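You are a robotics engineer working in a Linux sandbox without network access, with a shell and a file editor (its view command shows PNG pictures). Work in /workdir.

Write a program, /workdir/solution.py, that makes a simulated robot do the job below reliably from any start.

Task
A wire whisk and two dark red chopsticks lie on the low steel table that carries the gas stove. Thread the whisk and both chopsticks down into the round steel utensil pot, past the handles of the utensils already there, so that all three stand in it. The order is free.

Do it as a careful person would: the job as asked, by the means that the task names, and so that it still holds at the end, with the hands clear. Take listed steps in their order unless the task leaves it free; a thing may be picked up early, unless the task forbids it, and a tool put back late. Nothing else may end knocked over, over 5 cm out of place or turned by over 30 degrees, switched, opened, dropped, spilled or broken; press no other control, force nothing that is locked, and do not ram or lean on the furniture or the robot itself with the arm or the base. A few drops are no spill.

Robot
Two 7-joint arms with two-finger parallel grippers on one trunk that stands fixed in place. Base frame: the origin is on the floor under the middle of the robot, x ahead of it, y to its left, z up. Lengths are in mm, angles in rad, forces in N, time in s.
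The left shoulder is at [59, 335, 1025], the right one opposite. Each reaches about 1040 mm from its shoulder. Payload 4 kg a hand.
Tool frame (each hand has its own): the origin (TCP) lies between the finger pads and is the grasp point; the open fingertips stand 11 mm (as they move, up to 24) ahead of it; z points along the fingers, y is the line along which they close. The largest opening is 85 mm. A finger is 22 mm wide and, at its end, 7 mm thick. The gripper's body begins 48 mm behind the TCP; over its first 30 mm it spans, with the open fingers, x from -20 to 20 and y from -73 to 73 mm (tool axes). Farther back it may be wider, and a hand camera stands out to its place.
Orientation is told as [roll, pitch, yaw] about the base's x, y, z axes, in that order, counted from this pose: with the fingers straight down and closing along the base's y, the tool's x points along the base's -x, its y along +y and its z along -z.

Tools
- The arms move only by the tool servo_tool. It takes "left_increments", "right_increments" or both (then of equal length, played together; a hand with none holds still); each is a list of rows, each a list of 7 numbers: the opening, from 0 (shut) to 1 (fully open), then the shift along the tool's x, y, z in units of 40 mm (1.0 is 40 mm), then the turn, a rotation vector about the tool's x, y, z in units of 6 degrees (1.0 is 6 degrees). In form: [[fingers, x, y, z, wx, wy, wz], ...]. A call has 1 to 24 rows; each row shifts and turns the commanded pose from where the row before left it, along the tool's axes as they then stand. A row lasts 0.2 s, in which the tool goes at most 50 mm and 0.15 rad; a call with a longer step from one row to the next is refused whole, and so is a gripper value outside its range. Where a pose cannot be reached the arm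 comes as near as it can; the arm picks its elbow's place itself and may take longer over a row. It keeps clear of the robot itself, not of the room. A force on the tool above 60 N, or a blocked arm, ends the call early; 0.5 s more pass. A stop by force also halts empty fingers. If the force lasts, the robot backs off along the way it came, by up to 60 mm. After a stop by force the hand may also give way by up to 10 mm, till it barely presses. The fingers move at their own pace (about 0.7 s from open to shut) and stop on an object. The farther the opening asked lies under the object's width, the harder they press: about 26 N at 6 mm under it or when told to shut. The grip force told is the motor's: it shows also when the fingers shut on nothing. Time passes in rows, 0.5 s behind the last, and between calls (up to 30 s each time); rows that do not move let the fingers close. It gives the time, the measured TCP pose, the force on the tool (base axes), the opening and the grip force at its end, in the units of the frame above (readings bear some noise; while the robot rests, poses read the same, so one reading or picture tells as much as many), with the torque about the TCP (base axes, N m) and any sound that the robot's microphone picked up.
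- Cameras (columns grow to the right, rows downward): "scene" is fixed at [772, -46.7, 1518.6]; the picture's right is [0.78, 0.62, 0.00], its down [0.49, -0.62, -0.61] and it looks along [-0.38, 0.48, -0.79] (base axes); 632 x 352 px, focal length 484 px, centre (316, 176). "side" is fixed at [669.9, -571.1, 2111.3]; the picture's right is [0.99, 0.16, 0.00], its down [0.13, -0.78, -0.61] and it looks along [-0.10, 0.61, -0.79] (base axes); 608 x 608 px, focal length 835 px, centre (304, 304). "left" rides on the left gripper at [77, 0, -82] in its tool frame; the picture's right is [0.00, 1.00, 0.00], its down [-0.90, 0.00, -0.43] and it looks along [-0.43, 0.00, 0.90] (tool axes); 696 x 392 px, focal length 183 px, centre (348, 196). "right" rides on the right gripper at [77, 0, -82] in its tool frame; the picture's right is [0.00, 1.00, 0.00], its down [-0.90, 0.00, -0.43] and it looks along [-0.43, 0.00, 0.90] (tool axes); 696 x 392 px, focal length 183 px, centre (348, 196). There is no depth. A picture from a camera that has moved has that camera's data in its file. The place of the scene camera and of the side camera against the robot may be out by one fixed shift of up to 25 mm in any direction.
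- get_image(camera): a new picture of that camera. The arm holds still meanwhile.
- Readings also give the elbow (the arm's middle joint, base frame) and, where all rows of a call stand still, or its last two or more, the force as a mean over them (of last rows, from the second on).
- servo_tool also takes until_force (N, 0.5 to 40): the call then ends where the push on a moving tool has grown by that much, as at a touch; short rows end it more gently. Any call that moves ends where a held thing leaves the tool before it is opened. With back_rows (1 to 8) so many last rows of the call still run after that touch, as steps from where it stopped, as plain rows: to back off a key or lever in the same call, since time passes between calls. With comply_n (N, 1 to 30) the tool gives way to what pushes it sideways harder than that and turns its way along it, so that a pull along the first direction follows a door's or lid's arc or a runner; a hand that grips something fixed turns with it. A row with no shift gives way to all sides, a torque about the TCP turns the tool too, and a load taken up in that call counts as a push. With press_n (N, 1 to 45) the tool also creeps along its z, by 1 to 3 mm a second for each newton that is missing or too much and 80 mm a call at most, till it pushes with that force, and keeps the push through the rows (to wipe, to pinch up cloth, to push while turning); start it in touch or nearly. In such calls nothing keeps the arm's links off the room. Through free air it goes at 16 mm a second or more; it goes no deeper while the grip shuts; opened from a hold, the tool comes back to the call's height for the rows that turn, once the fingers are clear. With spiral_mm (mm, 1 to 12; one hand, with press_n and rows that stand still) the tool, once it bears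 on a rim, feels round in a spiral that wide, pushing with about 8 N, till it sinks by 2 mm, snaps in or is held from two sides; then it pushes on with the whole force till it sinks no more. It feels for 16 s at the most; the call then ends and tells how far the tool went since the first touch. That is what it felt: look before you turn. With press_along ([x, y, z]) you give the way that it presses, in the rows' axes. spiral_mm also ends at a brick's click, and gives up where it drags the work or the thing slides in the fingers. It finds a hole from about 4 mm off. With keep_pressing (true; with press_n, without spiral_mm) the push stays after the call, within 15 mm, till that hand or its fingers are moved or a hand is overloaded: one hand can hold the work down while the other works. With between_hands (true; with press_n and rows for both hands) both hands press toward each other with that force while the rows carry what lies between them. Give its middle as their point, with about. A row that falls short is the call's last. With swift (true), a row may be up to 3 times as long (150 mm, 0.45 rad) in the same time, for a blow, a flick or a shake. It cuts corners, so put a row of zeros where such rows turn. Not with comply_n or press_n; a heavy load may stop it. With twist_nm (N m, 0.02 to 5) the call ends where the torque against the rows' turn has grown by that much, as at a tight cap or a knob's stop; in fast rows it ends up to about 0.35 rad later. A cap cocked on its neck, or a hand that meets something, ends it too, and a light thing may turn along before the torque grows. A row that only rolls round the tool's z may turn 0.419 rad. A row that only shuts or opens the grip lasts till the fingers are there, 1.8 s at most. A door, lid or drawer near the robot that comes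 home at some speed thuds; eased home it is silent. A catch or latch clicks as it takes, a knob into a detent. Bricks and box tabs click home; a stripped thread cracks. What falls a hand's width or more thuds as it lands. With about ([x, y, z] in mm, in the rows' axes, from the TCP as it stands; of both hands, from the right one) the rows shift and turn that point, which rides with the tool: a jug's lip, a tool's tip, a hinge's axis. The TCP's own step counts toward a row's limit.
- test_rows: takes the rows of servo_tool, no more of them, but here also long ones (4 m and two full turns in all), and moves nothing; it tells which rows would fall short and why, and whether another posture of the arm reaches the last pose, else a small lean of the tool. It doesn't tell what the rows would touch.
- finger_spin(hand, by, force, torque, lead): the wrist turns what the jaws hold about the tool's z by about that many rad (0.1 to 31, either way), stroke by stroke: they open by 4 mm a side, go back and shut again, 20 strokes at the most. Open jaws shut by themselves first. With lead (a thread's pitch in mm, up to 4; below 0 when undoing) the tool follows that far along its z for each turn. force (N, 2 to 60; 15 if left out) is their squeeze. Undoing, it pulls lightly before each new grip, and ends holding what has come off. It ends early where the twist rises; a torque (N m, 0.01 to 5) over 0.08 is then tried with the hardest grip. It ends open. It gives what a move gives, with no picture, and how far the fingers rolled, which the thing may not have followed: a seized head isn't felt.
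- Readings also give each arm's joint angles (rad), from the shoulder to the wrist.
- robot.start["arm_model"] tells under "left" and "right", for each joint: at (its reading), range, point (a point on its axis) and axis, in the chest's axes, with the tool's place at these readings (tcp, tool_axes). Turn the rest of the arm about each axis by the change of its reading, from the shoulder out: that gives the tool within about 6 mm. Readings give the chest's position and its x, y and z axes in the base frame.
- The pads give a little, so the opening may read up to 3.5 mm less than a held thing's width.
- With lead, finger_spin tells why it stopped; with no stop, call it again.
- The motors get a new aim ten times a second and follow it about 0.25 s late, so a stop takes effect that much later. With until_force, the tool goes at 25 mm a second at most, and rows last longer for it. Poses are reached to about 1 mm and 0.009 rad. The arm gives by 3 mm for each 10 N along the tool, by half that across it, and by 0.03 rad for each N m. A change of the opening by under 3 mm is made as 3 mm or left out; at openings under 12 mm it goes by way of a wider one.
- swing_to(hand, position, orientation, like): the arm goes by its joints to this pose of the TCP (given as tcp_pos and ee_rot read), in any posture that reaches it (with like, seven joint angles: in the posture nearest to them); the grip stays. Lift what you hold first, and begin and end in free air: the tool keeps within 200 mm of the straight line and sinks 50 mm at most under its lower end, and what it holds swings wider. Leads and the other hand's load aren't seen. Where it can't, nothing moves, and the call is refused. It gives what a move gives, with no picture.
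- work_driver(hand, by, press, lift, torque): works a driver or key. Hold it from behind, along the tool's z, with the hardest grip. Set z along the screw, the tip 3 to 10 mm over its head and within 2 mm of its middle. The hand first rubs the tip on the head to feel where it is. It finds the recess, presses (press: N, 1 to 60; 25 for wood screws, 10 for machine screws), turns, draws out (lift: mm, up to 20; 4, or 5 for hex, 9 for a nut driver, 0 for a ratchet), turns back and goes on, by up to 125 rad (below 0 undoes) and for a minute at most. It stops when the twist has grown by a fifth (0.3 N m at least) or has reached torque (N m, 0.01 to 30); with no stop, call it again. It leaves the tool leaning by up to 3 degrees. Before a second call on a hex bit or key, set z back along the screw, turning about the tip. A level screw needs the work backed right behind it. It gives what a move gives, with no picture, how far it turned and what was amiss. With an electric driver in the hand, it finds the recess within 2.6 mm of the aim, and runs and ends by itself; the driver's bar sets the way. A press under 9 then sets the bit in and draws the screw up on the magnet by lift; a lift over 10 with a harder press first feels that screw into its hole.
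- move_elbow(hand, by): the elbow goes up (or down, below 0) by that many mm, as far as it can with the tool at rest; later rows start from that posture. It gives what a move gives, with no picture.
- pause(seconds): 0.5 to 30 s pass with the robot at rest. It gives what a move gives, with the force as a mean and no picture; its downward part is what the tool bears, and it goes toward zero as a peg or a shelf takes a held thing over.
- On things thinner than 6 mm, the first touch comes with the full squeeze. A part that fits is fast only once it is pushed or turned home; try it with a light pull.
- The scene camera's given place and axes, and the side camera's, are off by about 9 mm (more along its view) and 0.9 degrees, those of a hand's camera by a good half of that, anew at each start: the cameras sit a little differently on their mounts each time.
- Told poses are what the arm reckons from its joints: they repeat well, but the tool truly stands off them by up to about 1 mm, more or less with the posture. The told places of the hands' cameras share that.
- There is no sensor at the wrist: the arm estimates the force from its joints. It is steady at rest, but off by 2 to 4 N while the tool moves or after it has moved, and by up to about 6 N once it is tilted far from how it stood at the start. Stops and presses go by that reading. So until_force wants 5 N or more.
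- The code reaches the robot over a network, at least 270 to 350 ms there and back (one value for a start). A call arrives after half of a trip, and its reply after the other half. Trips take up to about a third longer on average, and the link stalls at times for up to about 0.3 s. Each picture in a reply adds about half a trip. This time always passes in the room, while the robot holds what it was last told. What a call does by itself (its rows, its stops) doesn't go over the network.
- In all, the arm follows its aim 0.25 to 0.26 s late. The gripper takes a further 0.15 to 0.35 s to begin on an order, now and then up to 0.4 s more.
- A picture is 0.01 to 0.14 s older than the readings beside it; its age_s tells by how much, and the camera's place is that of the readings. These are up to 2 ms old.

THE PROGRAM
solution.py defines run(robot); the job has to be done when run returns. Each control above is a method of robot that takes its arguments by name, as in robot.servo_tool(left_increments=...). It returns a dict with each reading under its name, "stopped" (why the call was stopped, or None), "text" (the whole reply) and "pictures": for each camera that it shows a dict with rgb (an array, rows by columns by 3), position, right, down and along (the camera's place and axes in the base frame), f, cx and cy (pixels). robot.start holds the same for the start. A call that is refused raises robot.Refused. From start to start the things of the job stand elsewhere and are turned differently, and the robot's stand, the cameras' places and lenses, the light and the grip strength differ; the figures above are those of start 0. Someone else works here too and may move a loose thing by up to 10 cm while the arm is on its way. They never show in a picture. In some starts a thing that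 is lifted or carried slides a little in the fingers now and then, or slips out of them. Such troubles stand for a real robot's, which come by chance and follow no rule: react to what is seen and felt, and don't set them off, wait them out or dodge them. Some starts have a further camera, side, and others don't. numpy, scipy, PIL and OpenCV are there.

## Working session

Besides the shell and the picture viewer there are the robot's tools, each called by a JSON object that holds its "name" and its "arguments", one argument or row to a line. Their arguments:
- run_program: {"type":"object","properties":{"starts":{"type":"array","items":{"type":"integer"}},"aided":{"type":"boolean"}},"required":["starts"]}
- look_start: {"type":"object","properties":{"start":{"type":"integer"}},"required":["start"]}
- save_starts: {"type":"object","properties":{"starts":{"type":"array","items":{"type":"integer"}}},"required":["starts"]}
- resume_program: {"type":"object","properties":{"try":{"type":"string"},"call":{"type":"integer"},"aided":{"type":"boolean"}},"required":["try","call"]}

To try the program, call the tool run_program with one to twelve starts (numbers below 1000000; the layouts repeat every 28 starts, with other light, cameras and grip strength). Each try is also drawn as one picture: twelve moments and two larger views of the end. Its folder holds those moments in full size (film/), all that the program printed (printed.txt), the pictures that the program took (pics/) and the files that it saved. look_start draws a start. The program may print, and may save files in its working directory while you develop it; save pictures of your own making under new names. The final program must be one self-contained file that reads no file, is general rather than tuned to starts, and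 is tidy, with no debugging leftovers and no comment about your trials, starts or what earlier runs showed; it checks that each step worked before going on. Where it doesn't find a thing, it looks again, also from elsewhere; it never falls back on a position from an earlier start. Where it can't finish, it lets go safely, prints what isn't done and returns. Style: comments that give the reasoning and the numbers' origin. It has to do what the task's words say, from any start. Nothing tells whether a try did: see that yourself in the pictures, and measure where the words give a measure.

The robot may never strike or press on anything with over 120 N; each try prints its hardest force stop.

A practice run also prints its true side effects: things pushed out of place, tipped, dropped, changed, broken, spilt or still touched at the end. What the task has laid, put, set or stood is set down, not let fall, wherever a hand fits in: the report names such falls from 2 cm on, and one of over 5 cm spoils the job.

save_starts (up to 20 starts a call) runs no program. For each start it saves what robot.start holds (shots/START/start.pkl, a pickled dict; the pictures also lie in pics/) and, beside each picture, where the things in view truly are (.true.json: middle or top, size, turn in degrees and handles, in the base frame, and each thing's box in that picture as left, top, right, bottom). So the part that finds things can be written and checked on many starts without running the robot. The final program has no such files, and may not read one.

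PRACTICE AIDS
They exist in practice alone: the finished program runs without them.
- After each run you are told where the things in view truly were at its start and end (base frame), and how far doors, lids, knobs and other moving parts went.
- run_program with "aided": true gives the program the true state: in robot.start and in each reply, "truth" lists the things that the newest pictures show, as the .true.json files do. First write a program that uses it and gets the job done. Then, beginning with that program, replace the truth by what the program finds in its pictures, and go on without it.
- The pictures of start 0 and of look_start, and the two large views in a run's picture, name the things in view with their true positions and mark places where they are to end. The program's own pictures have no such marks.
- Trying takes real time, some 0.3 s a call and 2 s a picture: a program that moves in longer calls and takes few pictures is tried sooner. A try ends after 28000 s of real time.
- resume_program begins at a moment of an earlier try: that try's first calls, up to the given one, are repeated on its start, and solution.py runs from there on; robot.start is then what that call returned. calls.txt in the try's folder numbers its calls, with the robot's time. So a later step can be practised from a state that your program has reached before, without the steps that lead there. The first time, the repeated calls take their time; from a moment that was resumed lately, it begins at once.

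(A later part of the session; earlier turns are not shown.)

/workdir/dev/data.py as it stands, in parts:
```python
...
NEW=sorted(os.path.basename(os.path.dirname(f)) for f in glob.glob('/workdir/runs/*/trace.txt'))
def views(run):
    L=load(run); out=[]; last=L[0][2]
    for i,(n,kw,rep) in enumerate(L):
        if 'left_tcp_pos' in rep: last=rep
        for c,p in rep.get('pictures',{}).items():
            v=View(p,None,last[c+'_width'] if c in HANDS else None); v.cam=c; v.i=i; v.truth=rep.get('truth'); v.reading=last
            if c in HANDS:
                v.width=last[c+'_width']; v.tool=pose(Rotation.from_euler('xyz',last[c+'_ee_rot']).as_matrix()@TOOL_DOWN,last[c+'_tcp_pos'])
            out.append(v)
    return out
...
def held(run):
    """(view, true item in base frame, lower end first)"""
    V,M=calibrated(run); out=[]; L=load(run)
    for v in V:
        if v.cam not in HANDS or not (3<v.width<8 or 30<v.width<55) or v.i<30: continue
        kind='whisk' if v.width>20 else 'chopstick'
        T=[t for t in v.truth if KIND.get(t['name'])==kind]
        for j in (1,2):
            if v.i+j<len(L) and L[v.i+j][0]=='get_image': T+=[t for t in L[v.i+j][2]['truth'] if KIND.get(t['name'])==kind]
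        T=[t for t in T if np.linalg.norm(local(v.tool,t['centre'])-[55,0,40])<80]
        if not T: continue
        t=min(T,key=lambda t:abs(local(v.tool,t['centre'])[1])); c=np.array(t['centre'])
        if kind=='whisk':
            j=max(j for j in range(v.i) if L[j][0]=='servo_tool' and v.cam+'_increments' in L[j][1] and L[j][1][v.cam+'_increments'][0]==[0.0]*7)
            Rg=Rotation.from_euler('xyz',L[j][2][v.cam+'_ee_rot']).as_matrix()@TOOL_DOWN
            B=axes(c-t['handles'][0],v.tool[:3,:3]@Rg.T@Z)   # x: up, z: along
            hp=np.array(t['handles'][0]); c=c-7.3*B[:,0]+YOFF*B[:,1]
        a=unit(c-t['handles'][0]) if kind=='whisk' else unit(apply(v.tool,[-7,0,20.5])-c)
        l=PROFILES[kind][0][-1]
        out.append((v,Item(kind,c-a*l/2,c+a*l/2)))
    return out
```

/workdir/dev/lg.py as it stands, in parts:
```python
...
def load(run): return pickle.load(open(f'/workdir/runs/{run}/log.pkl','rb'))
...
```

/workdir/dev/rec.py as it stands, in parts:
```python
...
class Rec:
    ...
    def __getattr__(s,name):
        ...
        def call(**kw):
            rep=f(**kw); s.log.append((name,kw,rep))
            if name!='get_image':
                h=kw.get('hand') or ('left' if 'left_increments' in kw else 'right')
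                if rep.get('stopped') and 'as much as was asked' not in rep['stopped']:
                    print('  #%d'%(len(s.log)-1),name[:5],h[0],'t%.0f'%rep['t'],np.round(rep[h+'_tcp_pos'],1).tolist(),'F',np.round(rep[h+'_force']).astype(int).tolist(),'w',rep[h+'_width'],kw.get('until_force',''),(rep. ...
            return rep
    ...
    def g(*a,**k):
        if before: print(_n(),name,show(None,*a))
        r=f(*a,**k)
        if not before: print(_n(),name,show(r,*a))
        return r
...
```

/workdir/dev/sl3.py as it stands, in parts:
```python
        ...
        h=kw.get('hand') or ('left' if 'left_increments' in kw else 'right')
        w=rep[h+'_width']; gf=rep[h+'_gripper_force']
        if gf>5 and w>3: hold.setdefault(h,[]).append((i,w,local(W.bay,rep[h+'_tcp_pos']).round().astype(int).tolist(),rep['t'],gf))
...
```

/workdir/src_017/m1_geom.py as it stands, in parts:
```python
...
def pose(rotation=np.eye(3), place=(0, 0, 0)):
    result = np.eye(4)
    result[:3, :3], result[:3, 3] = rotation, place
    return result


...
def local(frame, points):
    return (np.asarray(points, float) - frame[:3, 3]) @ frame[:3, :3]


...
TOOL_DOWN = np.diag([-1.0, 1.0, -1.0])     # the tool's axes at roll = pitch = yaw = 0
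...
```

View /workdir/v/a.png

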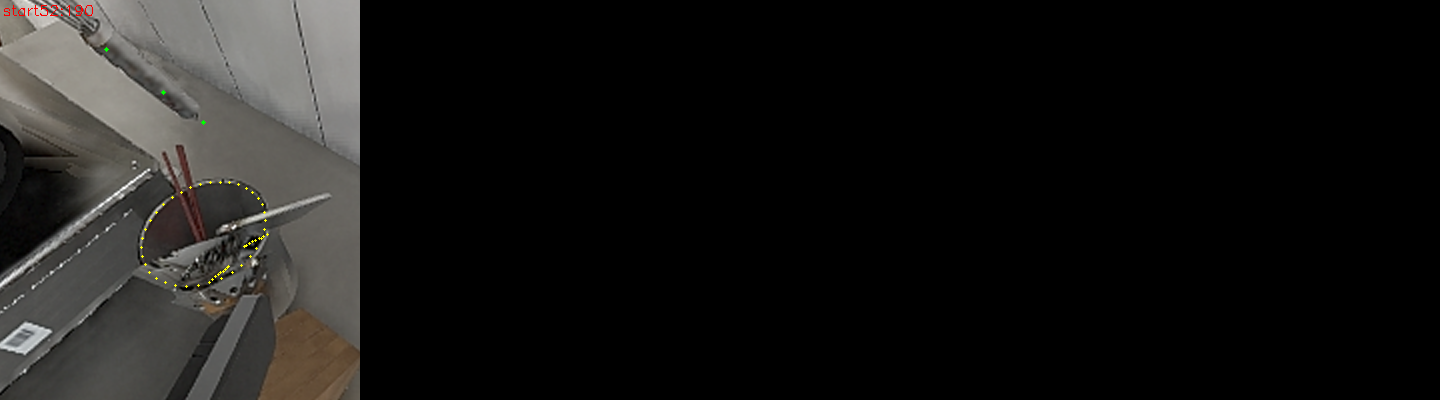

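```bash
cd /workdir/dev && cat > sw.py <<'E'
from data import *
def T(r,h): return pose(Rotation.from_euler('xyz',r[h+'_ee_rot']).as_matrix()@TOOL_DOWN,r[h+'_tcp_pos'])
rows=[]
for run in [r for r in NEW if r[:3]>='014']:
    L=load(run); last=L[0][2]; cur=None; lastT=None
    for i,(n,kw,rep) in enumerate(L):
        if n=='get_image':
            t=[t for t in rep.get('truth',[]) if t['name']=='whisk']
            if t and cur is None: lastT=t[0]
            if t and cur and not cur.get('done') and last[cur['h']+'_width']>30:
                tool=T(last,cur['h']); hp=local(tool,t[0]['handles'][0]); g=np.array([-5,0,5.])
                if hp[0]>20 and tool[2,3]>900:
                    a=np.degrees(np.arctan2(hp[2]-g[2],hp[0]-g[0])); cur['done']=1
                    rows.append((a-cur['a0'],'%s p%3.0f r%3.0f d%3.0f lat%3.0f yaw%3.0f gf%2.0f w%.1f>%.1f sw%4.0f'%(run[:3]+run[9:].rjust(3),cur['p'],cur['r'],cur['d'],cur['lat'],cur['yaw'],cur['gf'],cur['w'],last[cur['h']+'_width'],a-cur['a0'])))
            continue
        if n=='start': continue
        last=rep; h=kw.get('hand') or ('left' if 'left_increments' in kw else 'right')
        if cur is None and rep[h+'_gripper_force']>5 and 30<rep[h+'_width']<58 and lastT:
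            tool=T(rep,h); hp=local(tool,lastT['handles'][0]); c=local(tool,lastT['centre'])
            cur=dict(h=h,w=rep[h+'_width'],gf=rep[h+'_gripper_force'],a0=np.degrees(np.arctan2(hp[2]-5,hp[0]+5)),p=np.degrees(np.arctan2(hp[2]-5,hp[0]+5)),r=np.degrees(np.arcsin(tool[2,1])),d=np.hypot(hp[0],hp[2]),lat=hp[1],yaw=0)
        elif cur and h==cur['h'] and not 30<rep[h+'_width']<58: cur=None
for _,r in sorted(rows): print(r.replace(' yaw  0',''))
E
python sw.py
```

```text
018 36 p 14 r-18 d133 lat -2 gf40 w44.1>44.1 sw  -1
014  7 p  2 r 18 d132 lat  0 gf36 w43.6>43.6 sw  -0
015 17 p 14 r-18 d125 lat  2 gf26 w40.7>40.7 sw   0
018  8 p 14 r-18 d136 lat -4 gf27 w44.6>44.6 sw   0
016 21 p  3 r 18 d123 lat  1 gf32 w40.9>40.9 sw   0
018 64 p 14 r-18 d135 lat -2 gf35 w44.5>44.5 sw   0
016 25 p 14 r-18 d134 lat -1 gf43 w43.9>43.9 sw   0
016 24 p 14 r-18 d133 lat -3 gf42 w43.7>43.7 sw   0
016 20 p 15 r-18 d125 lat -1 gf33 w40.3>40.3 sw   0
017 35 p  2 r 18 d140 lat  2 gf22 w46.4>46.4 sw   0
015  0 p 13 r 18 d140 lat  2 gf26 w46.5>44.5 sw   0
014  9 p 14 r-18 d132 lat  1 gf26 w43.2>43.2 sw   1
014 10 p 14 r-18 d134 lat -2 gf23 w44.1>44.1 sw   1
016 18 p -8 r 18 d121 lat  2 gf24 w41.5>41.5 sw   1
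017 39 p -9 r 18 d129 lat  3 gf28 w44.5>44.5 sw   1
017 30 p -7 r 18 d122 lat  2 gf25 w41.6>41.6 sw   1
017 34 p -9 r 18 d121 lat  1 gf45 w42.0>42.0 sw   1
016 22 p -8 r 18 d120 lat  1 gf28 w40.9>40.9 sw   1
014 15 p 13 r-18 d134 lat -2 gf24 w44.9>44.9 sw   1
015 15 p 14 r-18 d135 lat -1 gf25 w44.4>44.4 sw   1
019 50 p -7 r 18 d123 lat  3 gf21 w41.6>41.6 sw   1
017 37 p 14 r-18 d136 lat  0 gf29 w44.8>43.5 sw   1
017 38 p 14 r-18 d136 lat -2 gf29 w45.0>41.2 sw   1
016 27 p-12 r  0 d121 lat -3 gf42 w42.5>38.9 sw   2
016 16 p 14 r-18 d126 lat -0 gf27 w41.2>38.4 sw   3
015 14 p 14 r-18 d134 lat  1 gf35 w44.1>42.3 sw   3
017 31 p -8 r 18 d132 lat  2 gf32 w44.6>44.6 sw   4
017 33 p -9 r 18 d132 lat  1 gf43 w45.2>42.4 sw   6
017 32 p 13 r-18 d136 lat -3 gf28 w45.5>42.3 sw   6
016 23 p  3 r 18 d132 lat  1 gf26 w43.7>40.8 sw   7
016 26 p -9 r 18 d130 lat  3 gf24 w44.4>44.4 sw   8
017 40 p -8 r 18 d121 lat  4 gf19 w41.2>41.2 sw   8
017 29 p 14 r-18 d134 lat -3 gf39 w44.4>42.0 sw   8
014 14 p 14 r-18 d134 lat  1 gf35 w44.1>42.0 sw  14
019 59 p -8 r 18 d121 lat  2 gf35 w41.6>42.0 sw  20
016 19 p-11 r  0 d133 lat -3 gf29 w47.2>46.8 sw  21
019 52 p 26 r-18 d135 lat  0 gf24 w43.9>43.2 sw  30
014  0 p 14 r 18 d134 lat  1 gf26 w44.0>40.8 sw  35
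```

```bash
cd /workdir; cat build.sh; wc -l src/*; cat src/m6_job.py
```

```text
cd /workdir; cat src/m1_geom.py src/m2_world.py src/m3_motion.py src/m4_plan.py src/m5a_view.py src/m5b_room.py src/m5c_items.py src/m6_job.py > solution.py
[ "$1" = dev ] && cat dev/rec.py >> solution.py
python -c "import ast;ast.parse(open('/workdir/solution.py').read())"; wc -l solution.py
  177 src/m1_geom.py
  124 src/m2_world.py
  215 src/m3_motion.py
  216 src/m4_plan.py
  216 src/m5a_view.py
   55 src/m5b_room.py
  123 src/m5c_items.py
  406 src/m6_job.py
 1532 total


# ---------------------------------------------------------------- the job

# Views of the bay in its frame: the camera's place, the point in the picture's middle, and the
# heading of the picture's top. The fingers hide the lower part of a picture, so the point lies
# at the near edge of what is wanted. The turns between them also show how the camera is mounted.
HIGH_VIEWS = [((-20, 130, 470), (150, 150, 0), 10),
              ((300, 200, 500), (330, 240, 0), 20),
              ((200, 300, 500), (250, 330, 0), -50)]
POT_VIEW = ((340, 230, 430), (330, 240, 0), 20)
TABLE_VIEWS = [((200, 240, 380), (200, 290, 0), -90),
               ((150, 190, 330), (70, 190, 0), 0),
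               ((190, 80, 330), (190, 40, 0), 90)]
CORNER_VIEWS = [((-60, 80, 300), (20, 100, 0), 20),
                ((-40, 260, 380), (30, 250, 0), -20),
                ((400, 60, 400), (400, 60, 0), 10),
                ((380, 220, 480), (400, 260, 0), 0)]


def viewing(place, target, up):
    """The tool pose that puts the camera at a place and the target in its picture's middle."""
    sight = unit(np.subtract(target, place))
    return pose(axes(sight, np.cross(sight, up)), place) @ np.linalg.inv(CAMERA)


def lookouts(body, hand):
    """Tool poses from which the other hand's camera has a clear sight of the item that a hand holds
    over the pot, and their costs: the mm of its swivel that one px stands for."""
    world, tool = body.world, body.tool(hand)
    item, target = body.held[hand].moved(tool), apply(world.pot, Z * 70)
    balls, tools, costs = hand_balls(body.width(hand)), [], []
    for bearing, distance, height in itertools.product(range(90, 271, 10), (260, 360, 480), (300, 390, 480)):
        place = target + world.bay[:3, :3] @ turn(Z, bearing) @ [distance, 0, height]
        aside = abs(unit((place - target) * [1, 1, 0]) @ tool[:3, 1])
        rays = np.linspace(item.at([0, 60, 120]), place, 30)[2:].reshape(-1, 3)
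        in_hand = np.linalg.norm(local(tool, rays)[:, None] - balls[:, :3], axis=2) < balls[:, 3]
        hidden = (in_hand.any(1) | (world.distance(rays) < 0)).reshape(-1, 3).any(0).sum()
        if aside > 0.35 and hidden < 3:
            for off in (0, -25, 25, -45, 45):      # the picture is wide enough to look past the pot
                tools.append(viewing(place, place + turn(Z, off) @ (target - place), Z))
                costs.append(np.linalg.norm(place - item.middle) / 183 / aside + 2 * hidden + abs(off) / 100)
    return np.reshape(tools, (-1, 4, 4)), np.array(costs)


def kinds(items):
    return collections.Counter(item.kind for item in items)


class Job:
    def __init__(self, robot):
        self.robot, self.body = robot, Body(robot)
        self.world = None
        self.mounts = dict.fromkeys(HANDS, pose())      # each hand camera against its told place
        self.busy = None        # the hand that is out over the table
        self.watching = False   # whether the other hand has come to watch that one
        self.done = collections.Counter()       # what stands in the pot, by kind

    # ------------------------------------------------------------ looking

    def look(self, hand):
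        view = View(self.robot.get_image(camera=hand)["pictures"][hand], self.body.tool(hand), self.body.width(hand))
        view.pose = view.told @ self.mounts[hand]
        return view

    def rise(self, hand):
        """Straight up from the start, where a hand may hang right beside the wok's handle,
        till the fingers are 500 mm over the table or the wrist nears the hood."""
        body = self.body
        tool, wrist = body.tool(hand), np.array([(0, 0, z, 50) for z in (-230, -270, -310)])
        tools = along(tool, Z * (self.world.table + 500 - tool[2, 3]), 12)
        q, arrived = body.arms[hand].inverse(tools, np.tile(body.joints(hand), (12, 1)))
        gaps = body.gap(hand, q, wrist, alone=True)
        clear = np.cumprod(arrived & (gaps >= min(gaps[0], 10))).sum()
        if clear > 1 and tools[-1, 2, 3] > tool[2, 3]:
            body.line(hand, tools[clear - 1], until_force=15)

    def park(self, hand):
        """Up before its own shoulder and off to the side, out of the other arm's way."""
        shoulder = self.body.arms[hand].shoulder
        side = np.sign(shoulder[1])
        options = list(itertools.product((20, 35, 50, 70, 90), (380, 450), (170, 60)))
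        try:
            self.body.go(hand, [pose(turn(Z, 180 + side * heading) @ TOOL_DOWN,
                                     shoulder + turn(Z, side * heading) @ [reach, 0, height])
                                for heading, reach, height in options],
                         [abs(heading - 35) / 40 - height / 100 for heading, _, height in options])
        except Setback as setback:
            print("The %s arm stays where it is: %s." % (hand, setback))

    def use(self, hand):
        if self.busy == other(hand):
            self.park(self.busy)
        self.busy = hand

    def tour(self, hand, stops):
        """Pictures from about these places, as far as the arm gets to them; it may stay back
        toward its shoulder and turn the picture. Open fingers hide the least."""
        self.use(hand)
        views, shoulder = [], local(self.world.bay, self.body.arms[hand].shoulder)
        options = list(itertools.product((0, -15, 15, -35, 35), (0, 45, 100, 170)))
        for place, target, heading in stops:
            back = unit((shoulder - place) * [1, 1, 0]) + 0.4 * Z
            try:
                self.body.go(hand, [self.world.bay @ viewing(place + back * off, target, turn(Z, heading + twist) @ X)
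                                    for twist, off in options], [abs(twist) / 20 + off / 35 for twist, off in options])
            except Setback:
                continue
            if self.body.opening[hand] < FULL_OPENING:
                self.body.fingers(hand, FULL_OPENING)
            views.append(self.look(hand))
        return views

    def find_bay(self):
        """From the pictures of the start; failing that, from new ones with the hands a little higher."""
        body, pictures = self.body, self.robot.start["pictures"]
        for _ in range(3):
            bay = rough_bay([View(picture, width=body.width(camera) if camera in HANDS else None)
                             for camera, picture in pictures.items()])
            if bay is not None:
                return bay
            for hand in HANDS:
                body.line(hand, shifted(body.tool(hand), 50 * Z), until_force=10)
            pictures = {camera: self.robot.get_image(camera=camera)["pictures"][camera] for camera in pictures}
        raise Setback("the table beside the stove was not found")

    def find_room(self):
        """Each hand in turn looks at the bay, first from above all that may stand in it. Its
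        views tell how its camera is mounted, and then place the furniture to about 2 mm."""
        body = self.body
        world = self.world = body.world = World(self.find_bay())
        middle = apply(world.bay, (300, 200, 300))
        order = sorted(HANDS, key=lambda hand: np.linalg.norm(body.arms[hand].shoulder - middle))
        for hand in order:
            self.rise(hand)
        self.busy, exact = order[1], []
        for hand in order + order[:1]:      # the nearer hand has a second go if its first gave too little
            if hand in body.hands:
                continue
            views = self.tour(hand, HIGH_VIEWS)
            if world.pot is None:
                if not views or not place_furniture(world, views):
                    continue
                world.doubt = 12
            views += self.tour(hand, [POT_VIEW] + TABLE_VIEWS)
            if len(views) < 4:
                continue
            self.mounts[hand] = mount_error(views)
            for view in views:
                view.pose = view.told @ self.mounts[hand]
            if place_furniture(world, exact + views):
                world.doubt, exact = 0, exact + views
                body.hands.append(hand)
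        if not body.hands:
            raise Setback("the utensil pot was not found")

    def missing(self, lying=()):
        """The kinds of what neither stands in the pot nor is among these lying items."""
        return list((WANTED - self.done - kinds(lying)).elements())

    def survey(self):
        """Finds what lies on the table; where something is unaccounted for, it also looks into
        the corners, and then with the other hand."""
        world, views = self.world, []
        hands = sorted(self.body.hands, key=lambda hand: hand != self.busy)
        for hand, stops in [(hand, stops) for hand in hands for stops in (TABLE_VIEWS, CORNER_VIEWS)]:
            views += self.tour(hand, stops)
            if len(views) < 2:
                continue
            if not furniture_in_place(world, views):
                place_furniture(world, views + self.tour(hand, HIGH_VIEWS))
            world.lying = find_lying(world, views)
            if not self.missing(world.lying):
                break
        self.done &= WANTED - kinds(world.lying)        # what lies on the table is not in the pot

    # ------------------------------------------------------------ at the table

    def come_to(self, hand, q, item, opening):
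        """Travels to the start of the way in and looks again from there, since somebody may
        have moved the item. Gives the shift from where it was thought to lie to where it lies."""
        self.use(hand)
        self.body.fingers(hand, opening)
        if not self.body.travel(hand, q):
            raise Setback("the %s arm has no clear way to the %s" % (hand, item.kind))
        shift = lying_shift(self.world, self.look(hand), item)
        if shift is None:
            raise Setback("the %s is no longer where it was" % item.kind)
        return shift

    def reach_down(self, hand, tool, ease):
        """Along the fingers to a pose at the table. The table's height is known to about 2 mm
        only, so for a thin thing the fingertips feel for it and then ease off by some mm."""
        body, ahead = self.body, tool[:3, 2]
        body.line(hand, shifted(tool, -APPROACH * ahead))
        if body.feel(hand, shifted(tool, -8 * ahead), 8, step=15) > 3:
            raise Setback("something is in the way down")
        over_edge = local(self.world.bay, apply(tool, Z * fingertip(0)))[0] < 0
        if not ease or over_edge:
            body.feel(hand, tool, 5)
            return
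        slant = -1 / ahead[2]       # mm along the fingers for each mm of height
        left = body.feel(hand, shifted(tool, 8 * slant * ahead), 5, expected=10 * slant, step=2)
        if not 0.7 < left / slant < 12:
            raise Setback("the table is not where it was seen")
        body.line(hand, shifted(body.tool(hand), Z * ease))

    def back_out(self, hand, tool):
        """Back along the fingers to the start of the way in to a pose; tells whether it was stopped."""
        now = self.body.tool(hand)
        left = APPROACH + (now[:3, 3] - tool[:3, 3]) @ now[:3, 2]
        return self.body.line(hand, shifted(now, -left * now[:3, 2]), step=15)

    def shift(self, item, hand, q, tool, opening, move):
        """Pushes an item, or with open fingers takes and draws it, away from what keeps the hand from
        its proper grip; the next survey shows the outcome."""
        body = self.body
        seen = self.come_to(hand, q, item, opening)
        try:
            self.reach_down(hand, seen @ tool, 1.3 if item.kind == "chopstick" else 0)
            if opening:
                body.fingers(hand, 0.0)
            body.feel(hand, seen @ move @ np.linalg.inv(seen) @ body.tool(hand), 8, step=4)
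        finally:
            if opening:
                body.fingers(hand, opening)
            self.back_out(hand, seen @ tool if body.tool(hand)[2, 3] > tool[2, 3] + 8 else body.tool(hand))

    def pick(self, item, hand, q, tool, in_hand):
        """Shuts the fingers on an item; their opening tells whether they have it."""
        body, opening = self.body, OPENINGS[item.kind]
        tool = self.come_to(hand, q, item, opening) @ tool
        try:
            self.reach_down(hand, tool, 0.6 if item.kind == "chopstick" else 0)
            body.fingers(hand, 0.0)
            low, high = (30, 58) if item.kind == "whisk" else (4, 8)
            if not low < body.width(hand) < high:
                raise Setback("the fingers shut to %.1f mm on the %s" % (body.width(hand), item.kind))
        except Setback:
            body.fingers(hand, opening)
            self.back_out(hand, tool)
            raise
        body.held[hand] = in_hand.moved(np.linalg.inv(body.tool(hand)) @ tool)
        self.world.lying.remove(item)

    def way_up(self, hand):
        """Straight up where that is clear, which keeps the item over the table; else back along the fingers."""
        tool = self.body.tool(hand)
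        gaps = self.world.gap(along(tool, APPROACH * Z), self.body.balls(hand), ("table",))
        return Z if gaps.min() >= min(gaps[0], GRIP_ROOM) - 1 else -tool[:3, 2]

    def lay_back(self, hand, gripped, up):
        """Lays the held item down where it was taken, or failing that on what is under it. If it
        has swivelled, its end meets the table first, and the repeated pushes turn it flat again."""
        body = self.body
        droop = max(self.world.table - apply(gripped, body.held[hand].ends[0])[2], 0)
        try:
            if not body.lost(hand):
                body.go(hand, [shifted(gripped, up * (droop + 50))])
                body.feel(hand, gripped, 8, expected=3)
        except Setback:
            if not body.lost(hand):
                body.feel(hand, shifted(body.tool(hand), -500 * Z), 6)
        touched = not body.lost(hand)
        self.let_go(hand)
        if touched:
            self.back_out(hand, body.tool(hand))

    def let_go(self, hand):
        item, self.body.held[hand] = self.body.held[hand], None
        self.body.fingers(hand, OPENINGS[item.kind])

    # ------------------------------------------------------------ at the pot

    def measure(self, hand):
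        """The other hand looks at the held item, which may have swivelled between the pads, and at
        the pot, which may have been moved. Tells how far the item's lower end has strayed."""
        body, before, watcher = self.body, self.body.held[hand], other(hand)
        for attempt in range(3):
            if body.lost(hand):
                raise Setback("the %s slipped out of the fingers" % before.kind)
            if attempt or not self.watching:
                self.watching = True
                tools, costs = lookouts(body, hand)
                try:
                    body.go(watcher, tools, costs + body.tried(tools), room=20)
                except Setback as setback:
                    print("Going on by touch alone: %s." % setback)
                    return 0
            view, tool = self.look(watcher), body.tool(hand)
            seen, score = held_item(view, tool, body.width(hand), before.moved(tool))
            # From a lookout both score 0.15 at the least; a pot that is 30 mm off scores about 0.05.
            if min(score, score_in_place(POT, self.world.pot, [view])) > 0.12:
                body.held[hand] = seen.moved(np.linalg.inv(tool))
                return np.linalg.norm(body.held[hand].ends[0] - before.ends[0])
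            body.failed.append(body.tool(watcher))
        raise Setback("the %s does not show over the pot" % before.kind)

    def hover(self, hand, slot):
        """Brings the held item over the pot's mouth; gives the tool pose that stands it in the slot,
        or None if the hand does not get there."""
        body = self.body
        for _ in range(4):
            before = body.held[hand]
            plan = plan_setting(body, hand, before, slot, body.joints(hand))
            if plan is None:
                return None
            if body.travel(hand, plan[1]) and self.measure(hand) < 20:
                # What is left is made up for by a shift, for which the plan has room.
                return shifted(plan[2], apply(plan[2], before.ends[0]) - apply(plan[2], body.held[hand].ends[0]))
        return None

    def lower(self, hand, tool, way):
        """Feels the held item down a way of shifts from a pose, and on for the floor, in case the
        item has slid up. Gives the height over that pose at which it touched, or was seen to stray."""
        body, up = self.body, self.world.pot[:3, :3] @ SLOT_AXIS
        body.line(hand, shifted(tool, way[0]))
        if (body.feel(hand, shifted(tool, way[1]), 5) < 3 and self.measure(hand) < 15
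                and body.feel(hand, shifted(tool, way[2]), 5) < 3):
            body.feel(hand, shifted(tool, -25 * up), 5, expected=33)
        return (body.tool(hand)[:3, 3] - tool[:3, 3]) @ up

    def set_in(self, hand):
        """Stands the held item on the pot's floor and lets go. Where a handle blocks the way,
        it comes out again and tries the next slot."""
        body, world = self.body, self.world
        kind, up, touches = body.held[hand].kind, world.pot[:3, :3] @ SLOT_AXIS, []
        for slot in SLOTS[kind]:
            tool = self.hover(hand, slot)
            if tool is None:
                continue
            way = descent(world, kind, slot)
            height = self.lower(hand, tool, way)
            # Two touches at one height are the floor too: the item has slid down in the fingers.
            if height < 12 or height < 35 and any(abs(height - touch) < 3 for touch in touches):
                break
            if body.lost(hand) and height < POT_RIM - 20:       # it slipped out inside the pot
                break
            touches.append(height)
            body.follow(hand, [shifted(tool, step) for step in way[2::-1] if step @ up > height], 15)
            self.measure(hand)
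        else:
            raise Setback("the %s found no way down to the pot's floor" % kind)
        body.line(hand, shifted(body.tool(hand), up))
        self.let_go(hand)
        now = body.tool(hand)
        body.line(hand, shifted(now, -60 * now[:3, 2]), step=10)
        world.standing.append(STANDING[kind])
        self.done[kind] += 1

    # ------------------------------------------------------------ the whole job

    def transfer(self, item, hand, *plan):
        self.pick(item, hand, *plan)
        gripped, up = self.body.tool(hand), self.way_up(hand)
        try:
            self.body.line(hand, shifted(gripped, APPROACH * up), step=15)
            self.set_in(hand)
        finally:
            if self.watching:
                self.watching = False
                self.park(other(hand))
            if self.body.held[hand] is not None:
                self.lay_back(hand, gripped, up)

    def next_step(self):
        """The whisk goes first, while the gap in the pot is still wide. Gives (action, item, plan) or None."""
        for kind in PROFILES:
            for action, planner in ((self.transfer, plan_pick), (self.shift, plan_shift)):
                for item in self.world.lying:
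                    plan = item.kind == kind and planner(self.body, item)
                    if plan:
                        return action, item, plan
        return None

    def work(self):
        """Every round begins with a new survey, so that whatever was moved, missed or has slipped
        out is taken from where it now lies."""
        self.find_room()
        idle = 0
        for _ in range(20):
            self.survey()
            step = self.next_step()
            if step is None:
                idle += 1
                if idle == 2 or not self.missing():
                    break
                continue
            action, item, plan = step
            try:
                action(item, *plan)
            except Setback as setback:
                print("Looking again: %s." % setback)
                self.body.failed.append(plan[2])


def run(robot):
    job = Job(robot)
    try:
        job.work()
    except (Setback, robot.Refused) as trouble:
        print("Stopped: %s." % trouble)
    if job.busy:
        job.park(job.busy)
    missing = job.missing()
    print("Not set into the pot: %s." % ", ".join(missing) if missing else "All three stand in the pot.")
```

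```bash
cd /workdir; cat src/m1_geom.py src/m2_world.py
```

```text
import collections
import copy
import itertools

import cv2
import numpy as np
from scipy import optimize
from scipy.spatial.transform import Rotation

HANDS = ("left", "right")
WANTED = collections.Counter(whisk=1, chopstick=2)
X, Y, Z = np.eye(3)
RNG = np.random.default_rng(0)


# ---------------------------------------------------------------- geometry
# Lengths are in mm. A pose is a 4 x 4 matrix, in the base frame unless said otherwise.

def unit(v):
    v = np.asarray(v, float)
    return v / np.linalg.norm(v, axis=-1, keepdims=True)


def turn(axis, degrees):
    return Rotation.from_rotvec(unit(axis) * np.radians(degrees)).as_matrix()


def pose(rotation=np.eye(3), place=(0, 0, 0)):
    result = np.eye(4)
    result[:3, :3], result[:3, 3] = rotation, place
    return result


def upright(place, yaw):
    return pose(turn(Z, yaw), place)


def axes(z, x_hint):
    """The rotation with this z axis whose x axis is nearest to the hint."""
    z = unit(z)
    x = unit(x_hint - z * np.dot(x_hint, z))
    return np.column_stack([x, np.cross(z, x), z])


def shifted(frame, step):
    result = np.array(frame)
    result[..., :3, 3] += step
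    return result


def along(frame, step, count=5):
    """A stack of poses on the way from a frame to the end of a step."""
    return shifted(np.tile(frame, (count, 1, 1)), np.linspace(0 * step, step, count))


def apply(frame, points):
    """Points of a frame (or of each frame of a stack) in the frame's parent."""
    points = np.asarray(points, float)
    if frame.ndim == 2:
        return points @ frame[:3, :3].T + frame[:3, 3]
    return points @ frame[:, :3, :3].transpose(0, 2, 1) + frame[:, None, :3, 3]


def local(frame, points):
    return (np.asarray(points, float) - frame[:3, 3]) @ frame[:3, :3]


def box_distance(points, low, high):
    out = np.maximum(np.subtract(low, points), points - np.asarray(high))
    return np.linalg.norm(np.maximum(out, 0), axis=-1) + np.minimum(out.max(-1), 0)


def drum_distance(points, centre, radius, top):
    """Distance from an upright cylinder that reaches down without end."""
    out = np.hypot(points[..., 0] - centre[0], points[..., 1] - centre[1]) - radius
    up = points[..., 2] - top
    return np.hypot(np.maximum(out, 0), np.maximum(up, 0)) + np.minimum(np.maximum(out, up), 0)


def rod_distance(points, a, b, radius):
    points, span = points - np.asarray(a), np.subtract(b, a)
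    share = np.clip(points @ span / (span @ span), 0, 1)
    return np.linalg.norm(points - share[..., None] * span, axis=-1) - radius


# ---------------------------------------------------------------- the robot's shape

TOOL_DOWN = np.diag([-1.0, 1.0, -1.0])     # the tool's axes at roll = pitch = yaw = 0
FULL_OPENING = 85.0
PAD_HALF, PAD_THICK = 11.0, 7.0

# The hand camera in the tool frame: its axes are the picture's right, its down and the view.
CAMERA = pose(axes([-0.43, 0, 0.90], Y), (77, 0, -82))


def fingertip(width):
    """How far the fingertips stand ahead of the TCP: they ride on 57.5 mm links, from
    11 mm when open to 24 mm when shut."""
    return np.sqrt(57.5 ** 2 - (width / 2 - 5.5) ** 2) - 33.0


def pad_corners(width):
    return np.array([[x, side * (width / 2 + PAD_THICK), fingertip(width)]
                     for x in (-PAD_HALF, PAD_HALF) for side in (-1, 1)])


def hand_balls(width):
    """The hand as balls (x, y, z, radius) in the tool frame, measured from its outline in
    pictures. The first four are the corners of the fingertips."""
    half, tip, share = width / 2, fingertip(width), width / FULL_OPENING
    bend = np.array([half + 25.5, tip - 51])
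    knuckle = np.array([55.3 + 6.7 * share, -63.5 - 23.5 * share])
    finger = [(7.5, half + 3.5, tip - 3.5, 3.5), (7.5, half + 5, tip - 19, 5),
              (7, half + 11, tip - 37, 8), (6, *bend, 7.5), (5, *(bend + knuckle) / 2, 8),
              (5, *knuckle, 8.5), (12, half / 2 + 12, tip / 2 - 60, 9)]
    balls = [(sx * x, sy * y, z, r) for x, y, z, r in finger for sx in (-1, 1) for sy in (-1, 1)]
    balls += [(0, 16, -88, 31), (0, -16, -88, 31), (0, 0, -122, 41), (-38, 0, -102, 21)]
    balls += [(0, 0, z, 45) for z in (-155, -190, -230, -270, -310)]
    balls += [(81, 0, -98, 27), (55, 0, -125, 22)]                  # camera and its bracket
    balls += [(62, y, -155, 25) for y in (-28, 0, 28)]              # the housing behind it
    return np.array(balls, float)


class Arm:
    """Kinematics of one arm, from the joint axes that the robot tells at the start."""

    def __init__(self, start, hand):
        model = start["arm_model"][hand]
        chest = pose(np.array(start["chest axes"], float).T, start["chest position"])
        self.at = np.array(model["at"])
        self.low, self.high = np.array(model["range"]).T
        self.points = apply(chest, model["point"])
        self.axes = unit(np.array(model["axis"]) @ chest[:3, :3].T)
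        rotation = Rotation.from_matrix(np.array(model["tool_axes"]).T).as_matrix()
        self.tool = chest @ pose(rotation, model["tcp"])
        self.cross = np.array([np.cross(np.eye(3), axis) for axis in self.axes])
        self.shoulder = self.points[1]

    def forward(self, q):
        """Tool poses, joint places and joint axes for a stack of postures."""
        angle = np.atleast_2d(q) - self.at
        n = len(angle)
        rotation, shift = np.broadcast_to(np.eye(3), (n, 3, 3)), np.zeros((n, 3))
        points, directions = np.empty((n, 7, 3)), np.empty((n, 7, 3))
        for j, cross in enumerate(self.cross):
            points[:, j] = rotation @ self.points[j] + shift
            directions[:, j] = rotation @ self.axes[j]
            a = angle[:, j, None, None]
            rotation = rotation @ (np.eye(3) + np.sin(a) * cross + (1 - np.cos(a)) * (cross @ cross))
            shift = points[:, j] - rotation @ self.points[j]
        moved = np.tile(np.eye(4), (n, 1, 1))
        moved[:, :3, :3], moved[:, :3, 3] = rotation, shift
        return moved @ self.tool, points, directions

    def inverse(self, goal, q, steps=30, margin=0.12):
        """Damped least squares from the postures q; gives postures and which of them arrived.
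        The margin keeps the joints off their stops, where rows would fall short."""
        q = np.array(np.atleast_2d(q), float)
        lever = 400.0       # weighs 400 mm like one rad
        for _ in range(steps):
            tool, points, directions = self.forward(q)
            spin = goal[..., :3, :3] @ tool[:, :3, :3].transpose(0, 2, 1)
            error = np.c_[(goal[..., :3, 3] - tool[:, :3, 3]) / lever,
                          Rotation.from_matrix(spin).as_rotvec()]
            rates = np.concatenate(
                [np.cross(directions, tool[:, None, :3, 3] - points) / lever, directions], 2)
            gram = rates.transpose(0, 2, 1) @ rates + 1e-3 * np.eye(6)
            step = (rates @ np.linalg.solve(gram, error[..., None]))[..., 0]
            step *= np.minimum(1, 0.4 / (abs(step).max(1, keepdims=True) + 1e-9))
            q = np.clip(q + step, self.low + margin, self.high - margin)
        return q, np.linalg.norm(error, axis=1) < 0.003

    def strain(self, q):
        """A cost that favours a high elbow, joints far from their stops and a bent arm."""
        elbow = self.forward(q)[1][:, 3, 2] - self.shoulder[2]
        q = np.atleast_2d(q)
        return (2 * (q / self.high) ** 10).sum(1) - elbow / 300 + 4 * np.maximum(0.7 - q[:, 3], 0)


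# ---------------------------------------------------------------- the shapes of the things
# Sizes were measured by triangulation with the hand cameras. Where the shapes stand is
# found anew in every run.
#
# The bay is the strip of table between the worktop (right) and the stove (left). Its frame
# has the origin at the table top's front right corner, x to the wall, y to the stove.

FAR = 3000
TABLE = ((0, 0, -FAR), (680, FAR, 0))
FURNITURE = [
    ((0, 0, -30), (17, FAR, 7)),                # the table's raised front lip
    ((680, -FAR, -FAR), (FAR, FAR, FAR)),       # wall
    ((-FAR, -FAR, -FAR), (-1300, FAR, FAR)),    # the wall behind the robot
    ((-32, -FAR, 78), (680, -5, 120)),          # worktop
    ((-25, -FAR, -FAR), (680, -17, 80)),        # cabinet under it
    ((-32, -FAR, 0), (680, -290, 420)),         # whatever stands on the worktop
    ((37, 374, 0), (470, 1100, 148)),           # stove
    ((48, 366, 135), (470, 1100, 157)),         # its top plate
    ((15, 490, 0), (470, 1100, 200)),           # its knobs and pan supports
    ((230, 235, 695), (680, 1400, FAR)),        # hood, in two steps
    ((40, 235, 800), (680, 1400, FAR)),
]
FILLED_BAY = ((0, 0, 0), (680, 380, 300))       # stands for the block and the pot till they are found
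WOK = ((265, 545), 168, 345)                    # centre, radius, top of the lid's knob
WOK_HANDLE = ((155, 422, 245), (52, 310, 262), 16)

# The knife block in its own frame (origin under its middle): side outline (x, z), half width.
BLOCK_OUTLINE = np.array([(-100, 0), (-100, 50), (5, 140), (100, 32), (100, 0)], float)
BLOCK_HALF = 45

# The pot in its own frame (origin under its middle); its three utensils lean toward -y.
POT_RADIUS, POT_RIM, POT_FLOOR = 60, 150, 4
HANDLES = [((-9, -30, 120), (-33, -85, 210), 18), ((13, -25, 120), (19, -91, 210), 15)]    # as rods
HEADS = [((-32, -100, 230), (-33, -112, 243), 42), ((28, -90, 225), (30, -110, 255), 48)]

# Radius against length, for the whisk from its handle's end. A chopstick tapers a little, but
# the fingers read 6 mm at either end, so its ends are not told apart.
PROFILES = {
    "whisk": ([0, 13, 120, 130, 176, 196, 216, 237, 262, 280, 289],
              [6, 10, 10, 7, 17, 21, 24.5, 28, 25, 14, 3]),
    "chopstick": ([0, 220], [3, 3]),
}


class Item:
    """The whisk or a chopstick, given by the two ends of its axis in the profile's order."""

    def __init__(self, kind, first, last):
        self.kind = kind
        self.length = PROFILES[kind][0][-1]
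        self.ends = np.array([first, last], float)
        self.middle = self.ends.mean(0)
        self.along = unit(self.ends[1] - self.ends[0])

    @classmethod
    def lying(cls, kind, middle, heading, table):
        """An item at rest on the table. The whisk lies on its handle's end and on two of
        its ten wires, which lifts its axis from 9 to 30 mm."""
        half = PROFILES[kind][0][-1] / 2 * np.array([np.cos(heading), np.sin(heading)])
        low, high = (9, 30) if kind == "whisk" else (3, 3)
        return cls(kind, [*(middle[:2] - half), table + low], [*(middle[:2] + half), table + high])

    def at(self, s):
        return self.middle + np.multiply.outer(np.asarray(s) - self.length / 2, self.along)

    def radius(self, s):
        return np.interp(s, *PROFILES[self.kind])

    def balls(self):
        s = np.linspace(3, self.length - (25 if self.kind == "whisk" else 3), 12)
        return np.c_[self.at(s), self.radius(s)]

    def rods(self):
        parts = [(3, 217, 3)]
        if self.kind == "whisk":
            parts = [(8, 150, 10), (170, 200, 19), (225, 261, 28)]
        return [(self.at(a), self.at(b), radius) for a, b, radius in parts]

    def moved(self, frame):
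        return Item(self.kind, *apply(frame, self.ends))


class World:
    """What is known of the room, as a distance field."""

    def __init__(self, bay):
        self.bay, self.block, self.pot = bay, None, None
        self.doubt = 30         # how far the shapes may be off; they count as that much larger
        self.lying = []         # the items seen on the table
        self.standing = []      # rods round what has been put into the pot, in the pot's frame

    @property
    def table(self):
        return self.bay[2, 3]

    def block_distance(self, points):
        points = local(self.block, points)
        sides = np.diff(BLOCK_OUTLINE, axis=0)
        normals = unit(sides[:, ::-1] * [-1, 1])
        out = (points[..., ::2] @ normals.T - (BLOCK_OUTLINE[:-1] * normals).sum(1)).max(-1)
        aside = abs(points[..., 1]) - BLOCK_HALF
        return np.hypot(np.maximum(out, 0), np.maximum(aside, 0)) + np.minimum(np.maximum(out, aside), 0)

    def distance(self, points, skip=()):
        """Signed distance to the nearest thing; skip may hold "table" and items."""
        in_bay = local(self.bay, points)
        boxes = FURNITURE if "table" in skip else FURNITURE + [TABLE]
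        parts = [box_distance(in_bay, *box) for box in boxes]
        parts += [drum_distance(in_bay, *WOK), rod_distance(in_bay, *WOK_HANDLE)]
        if self.pot is None:
            parts.append(box_distance(in_bay, *FILLED_BAY))
        else:
            in_pot = local(self.pot, points)
            parts += [self.block_distance(points), drum_distance(in_pot, (0, 0), POT_RADIUS, POT_RIM)]
            parts += [rod_distance(in_pot, *rod) for rod in HANDLES + HEADS + self.standing]
        parts += [rod_distance(points, *rod)
                  for item in self.lying if item not in skip for rod in item.rods()]
        return np.min(parts, axis=0) - self.doubt

    def gap(self, tools, balls, skip=()):
        """The least clearance of balls that ride on the tool, for each pose of a stack."""
        return (self.distance(apply(tools, balls[:, :3]), skip) - balls[:, 3]).min(-1)
```

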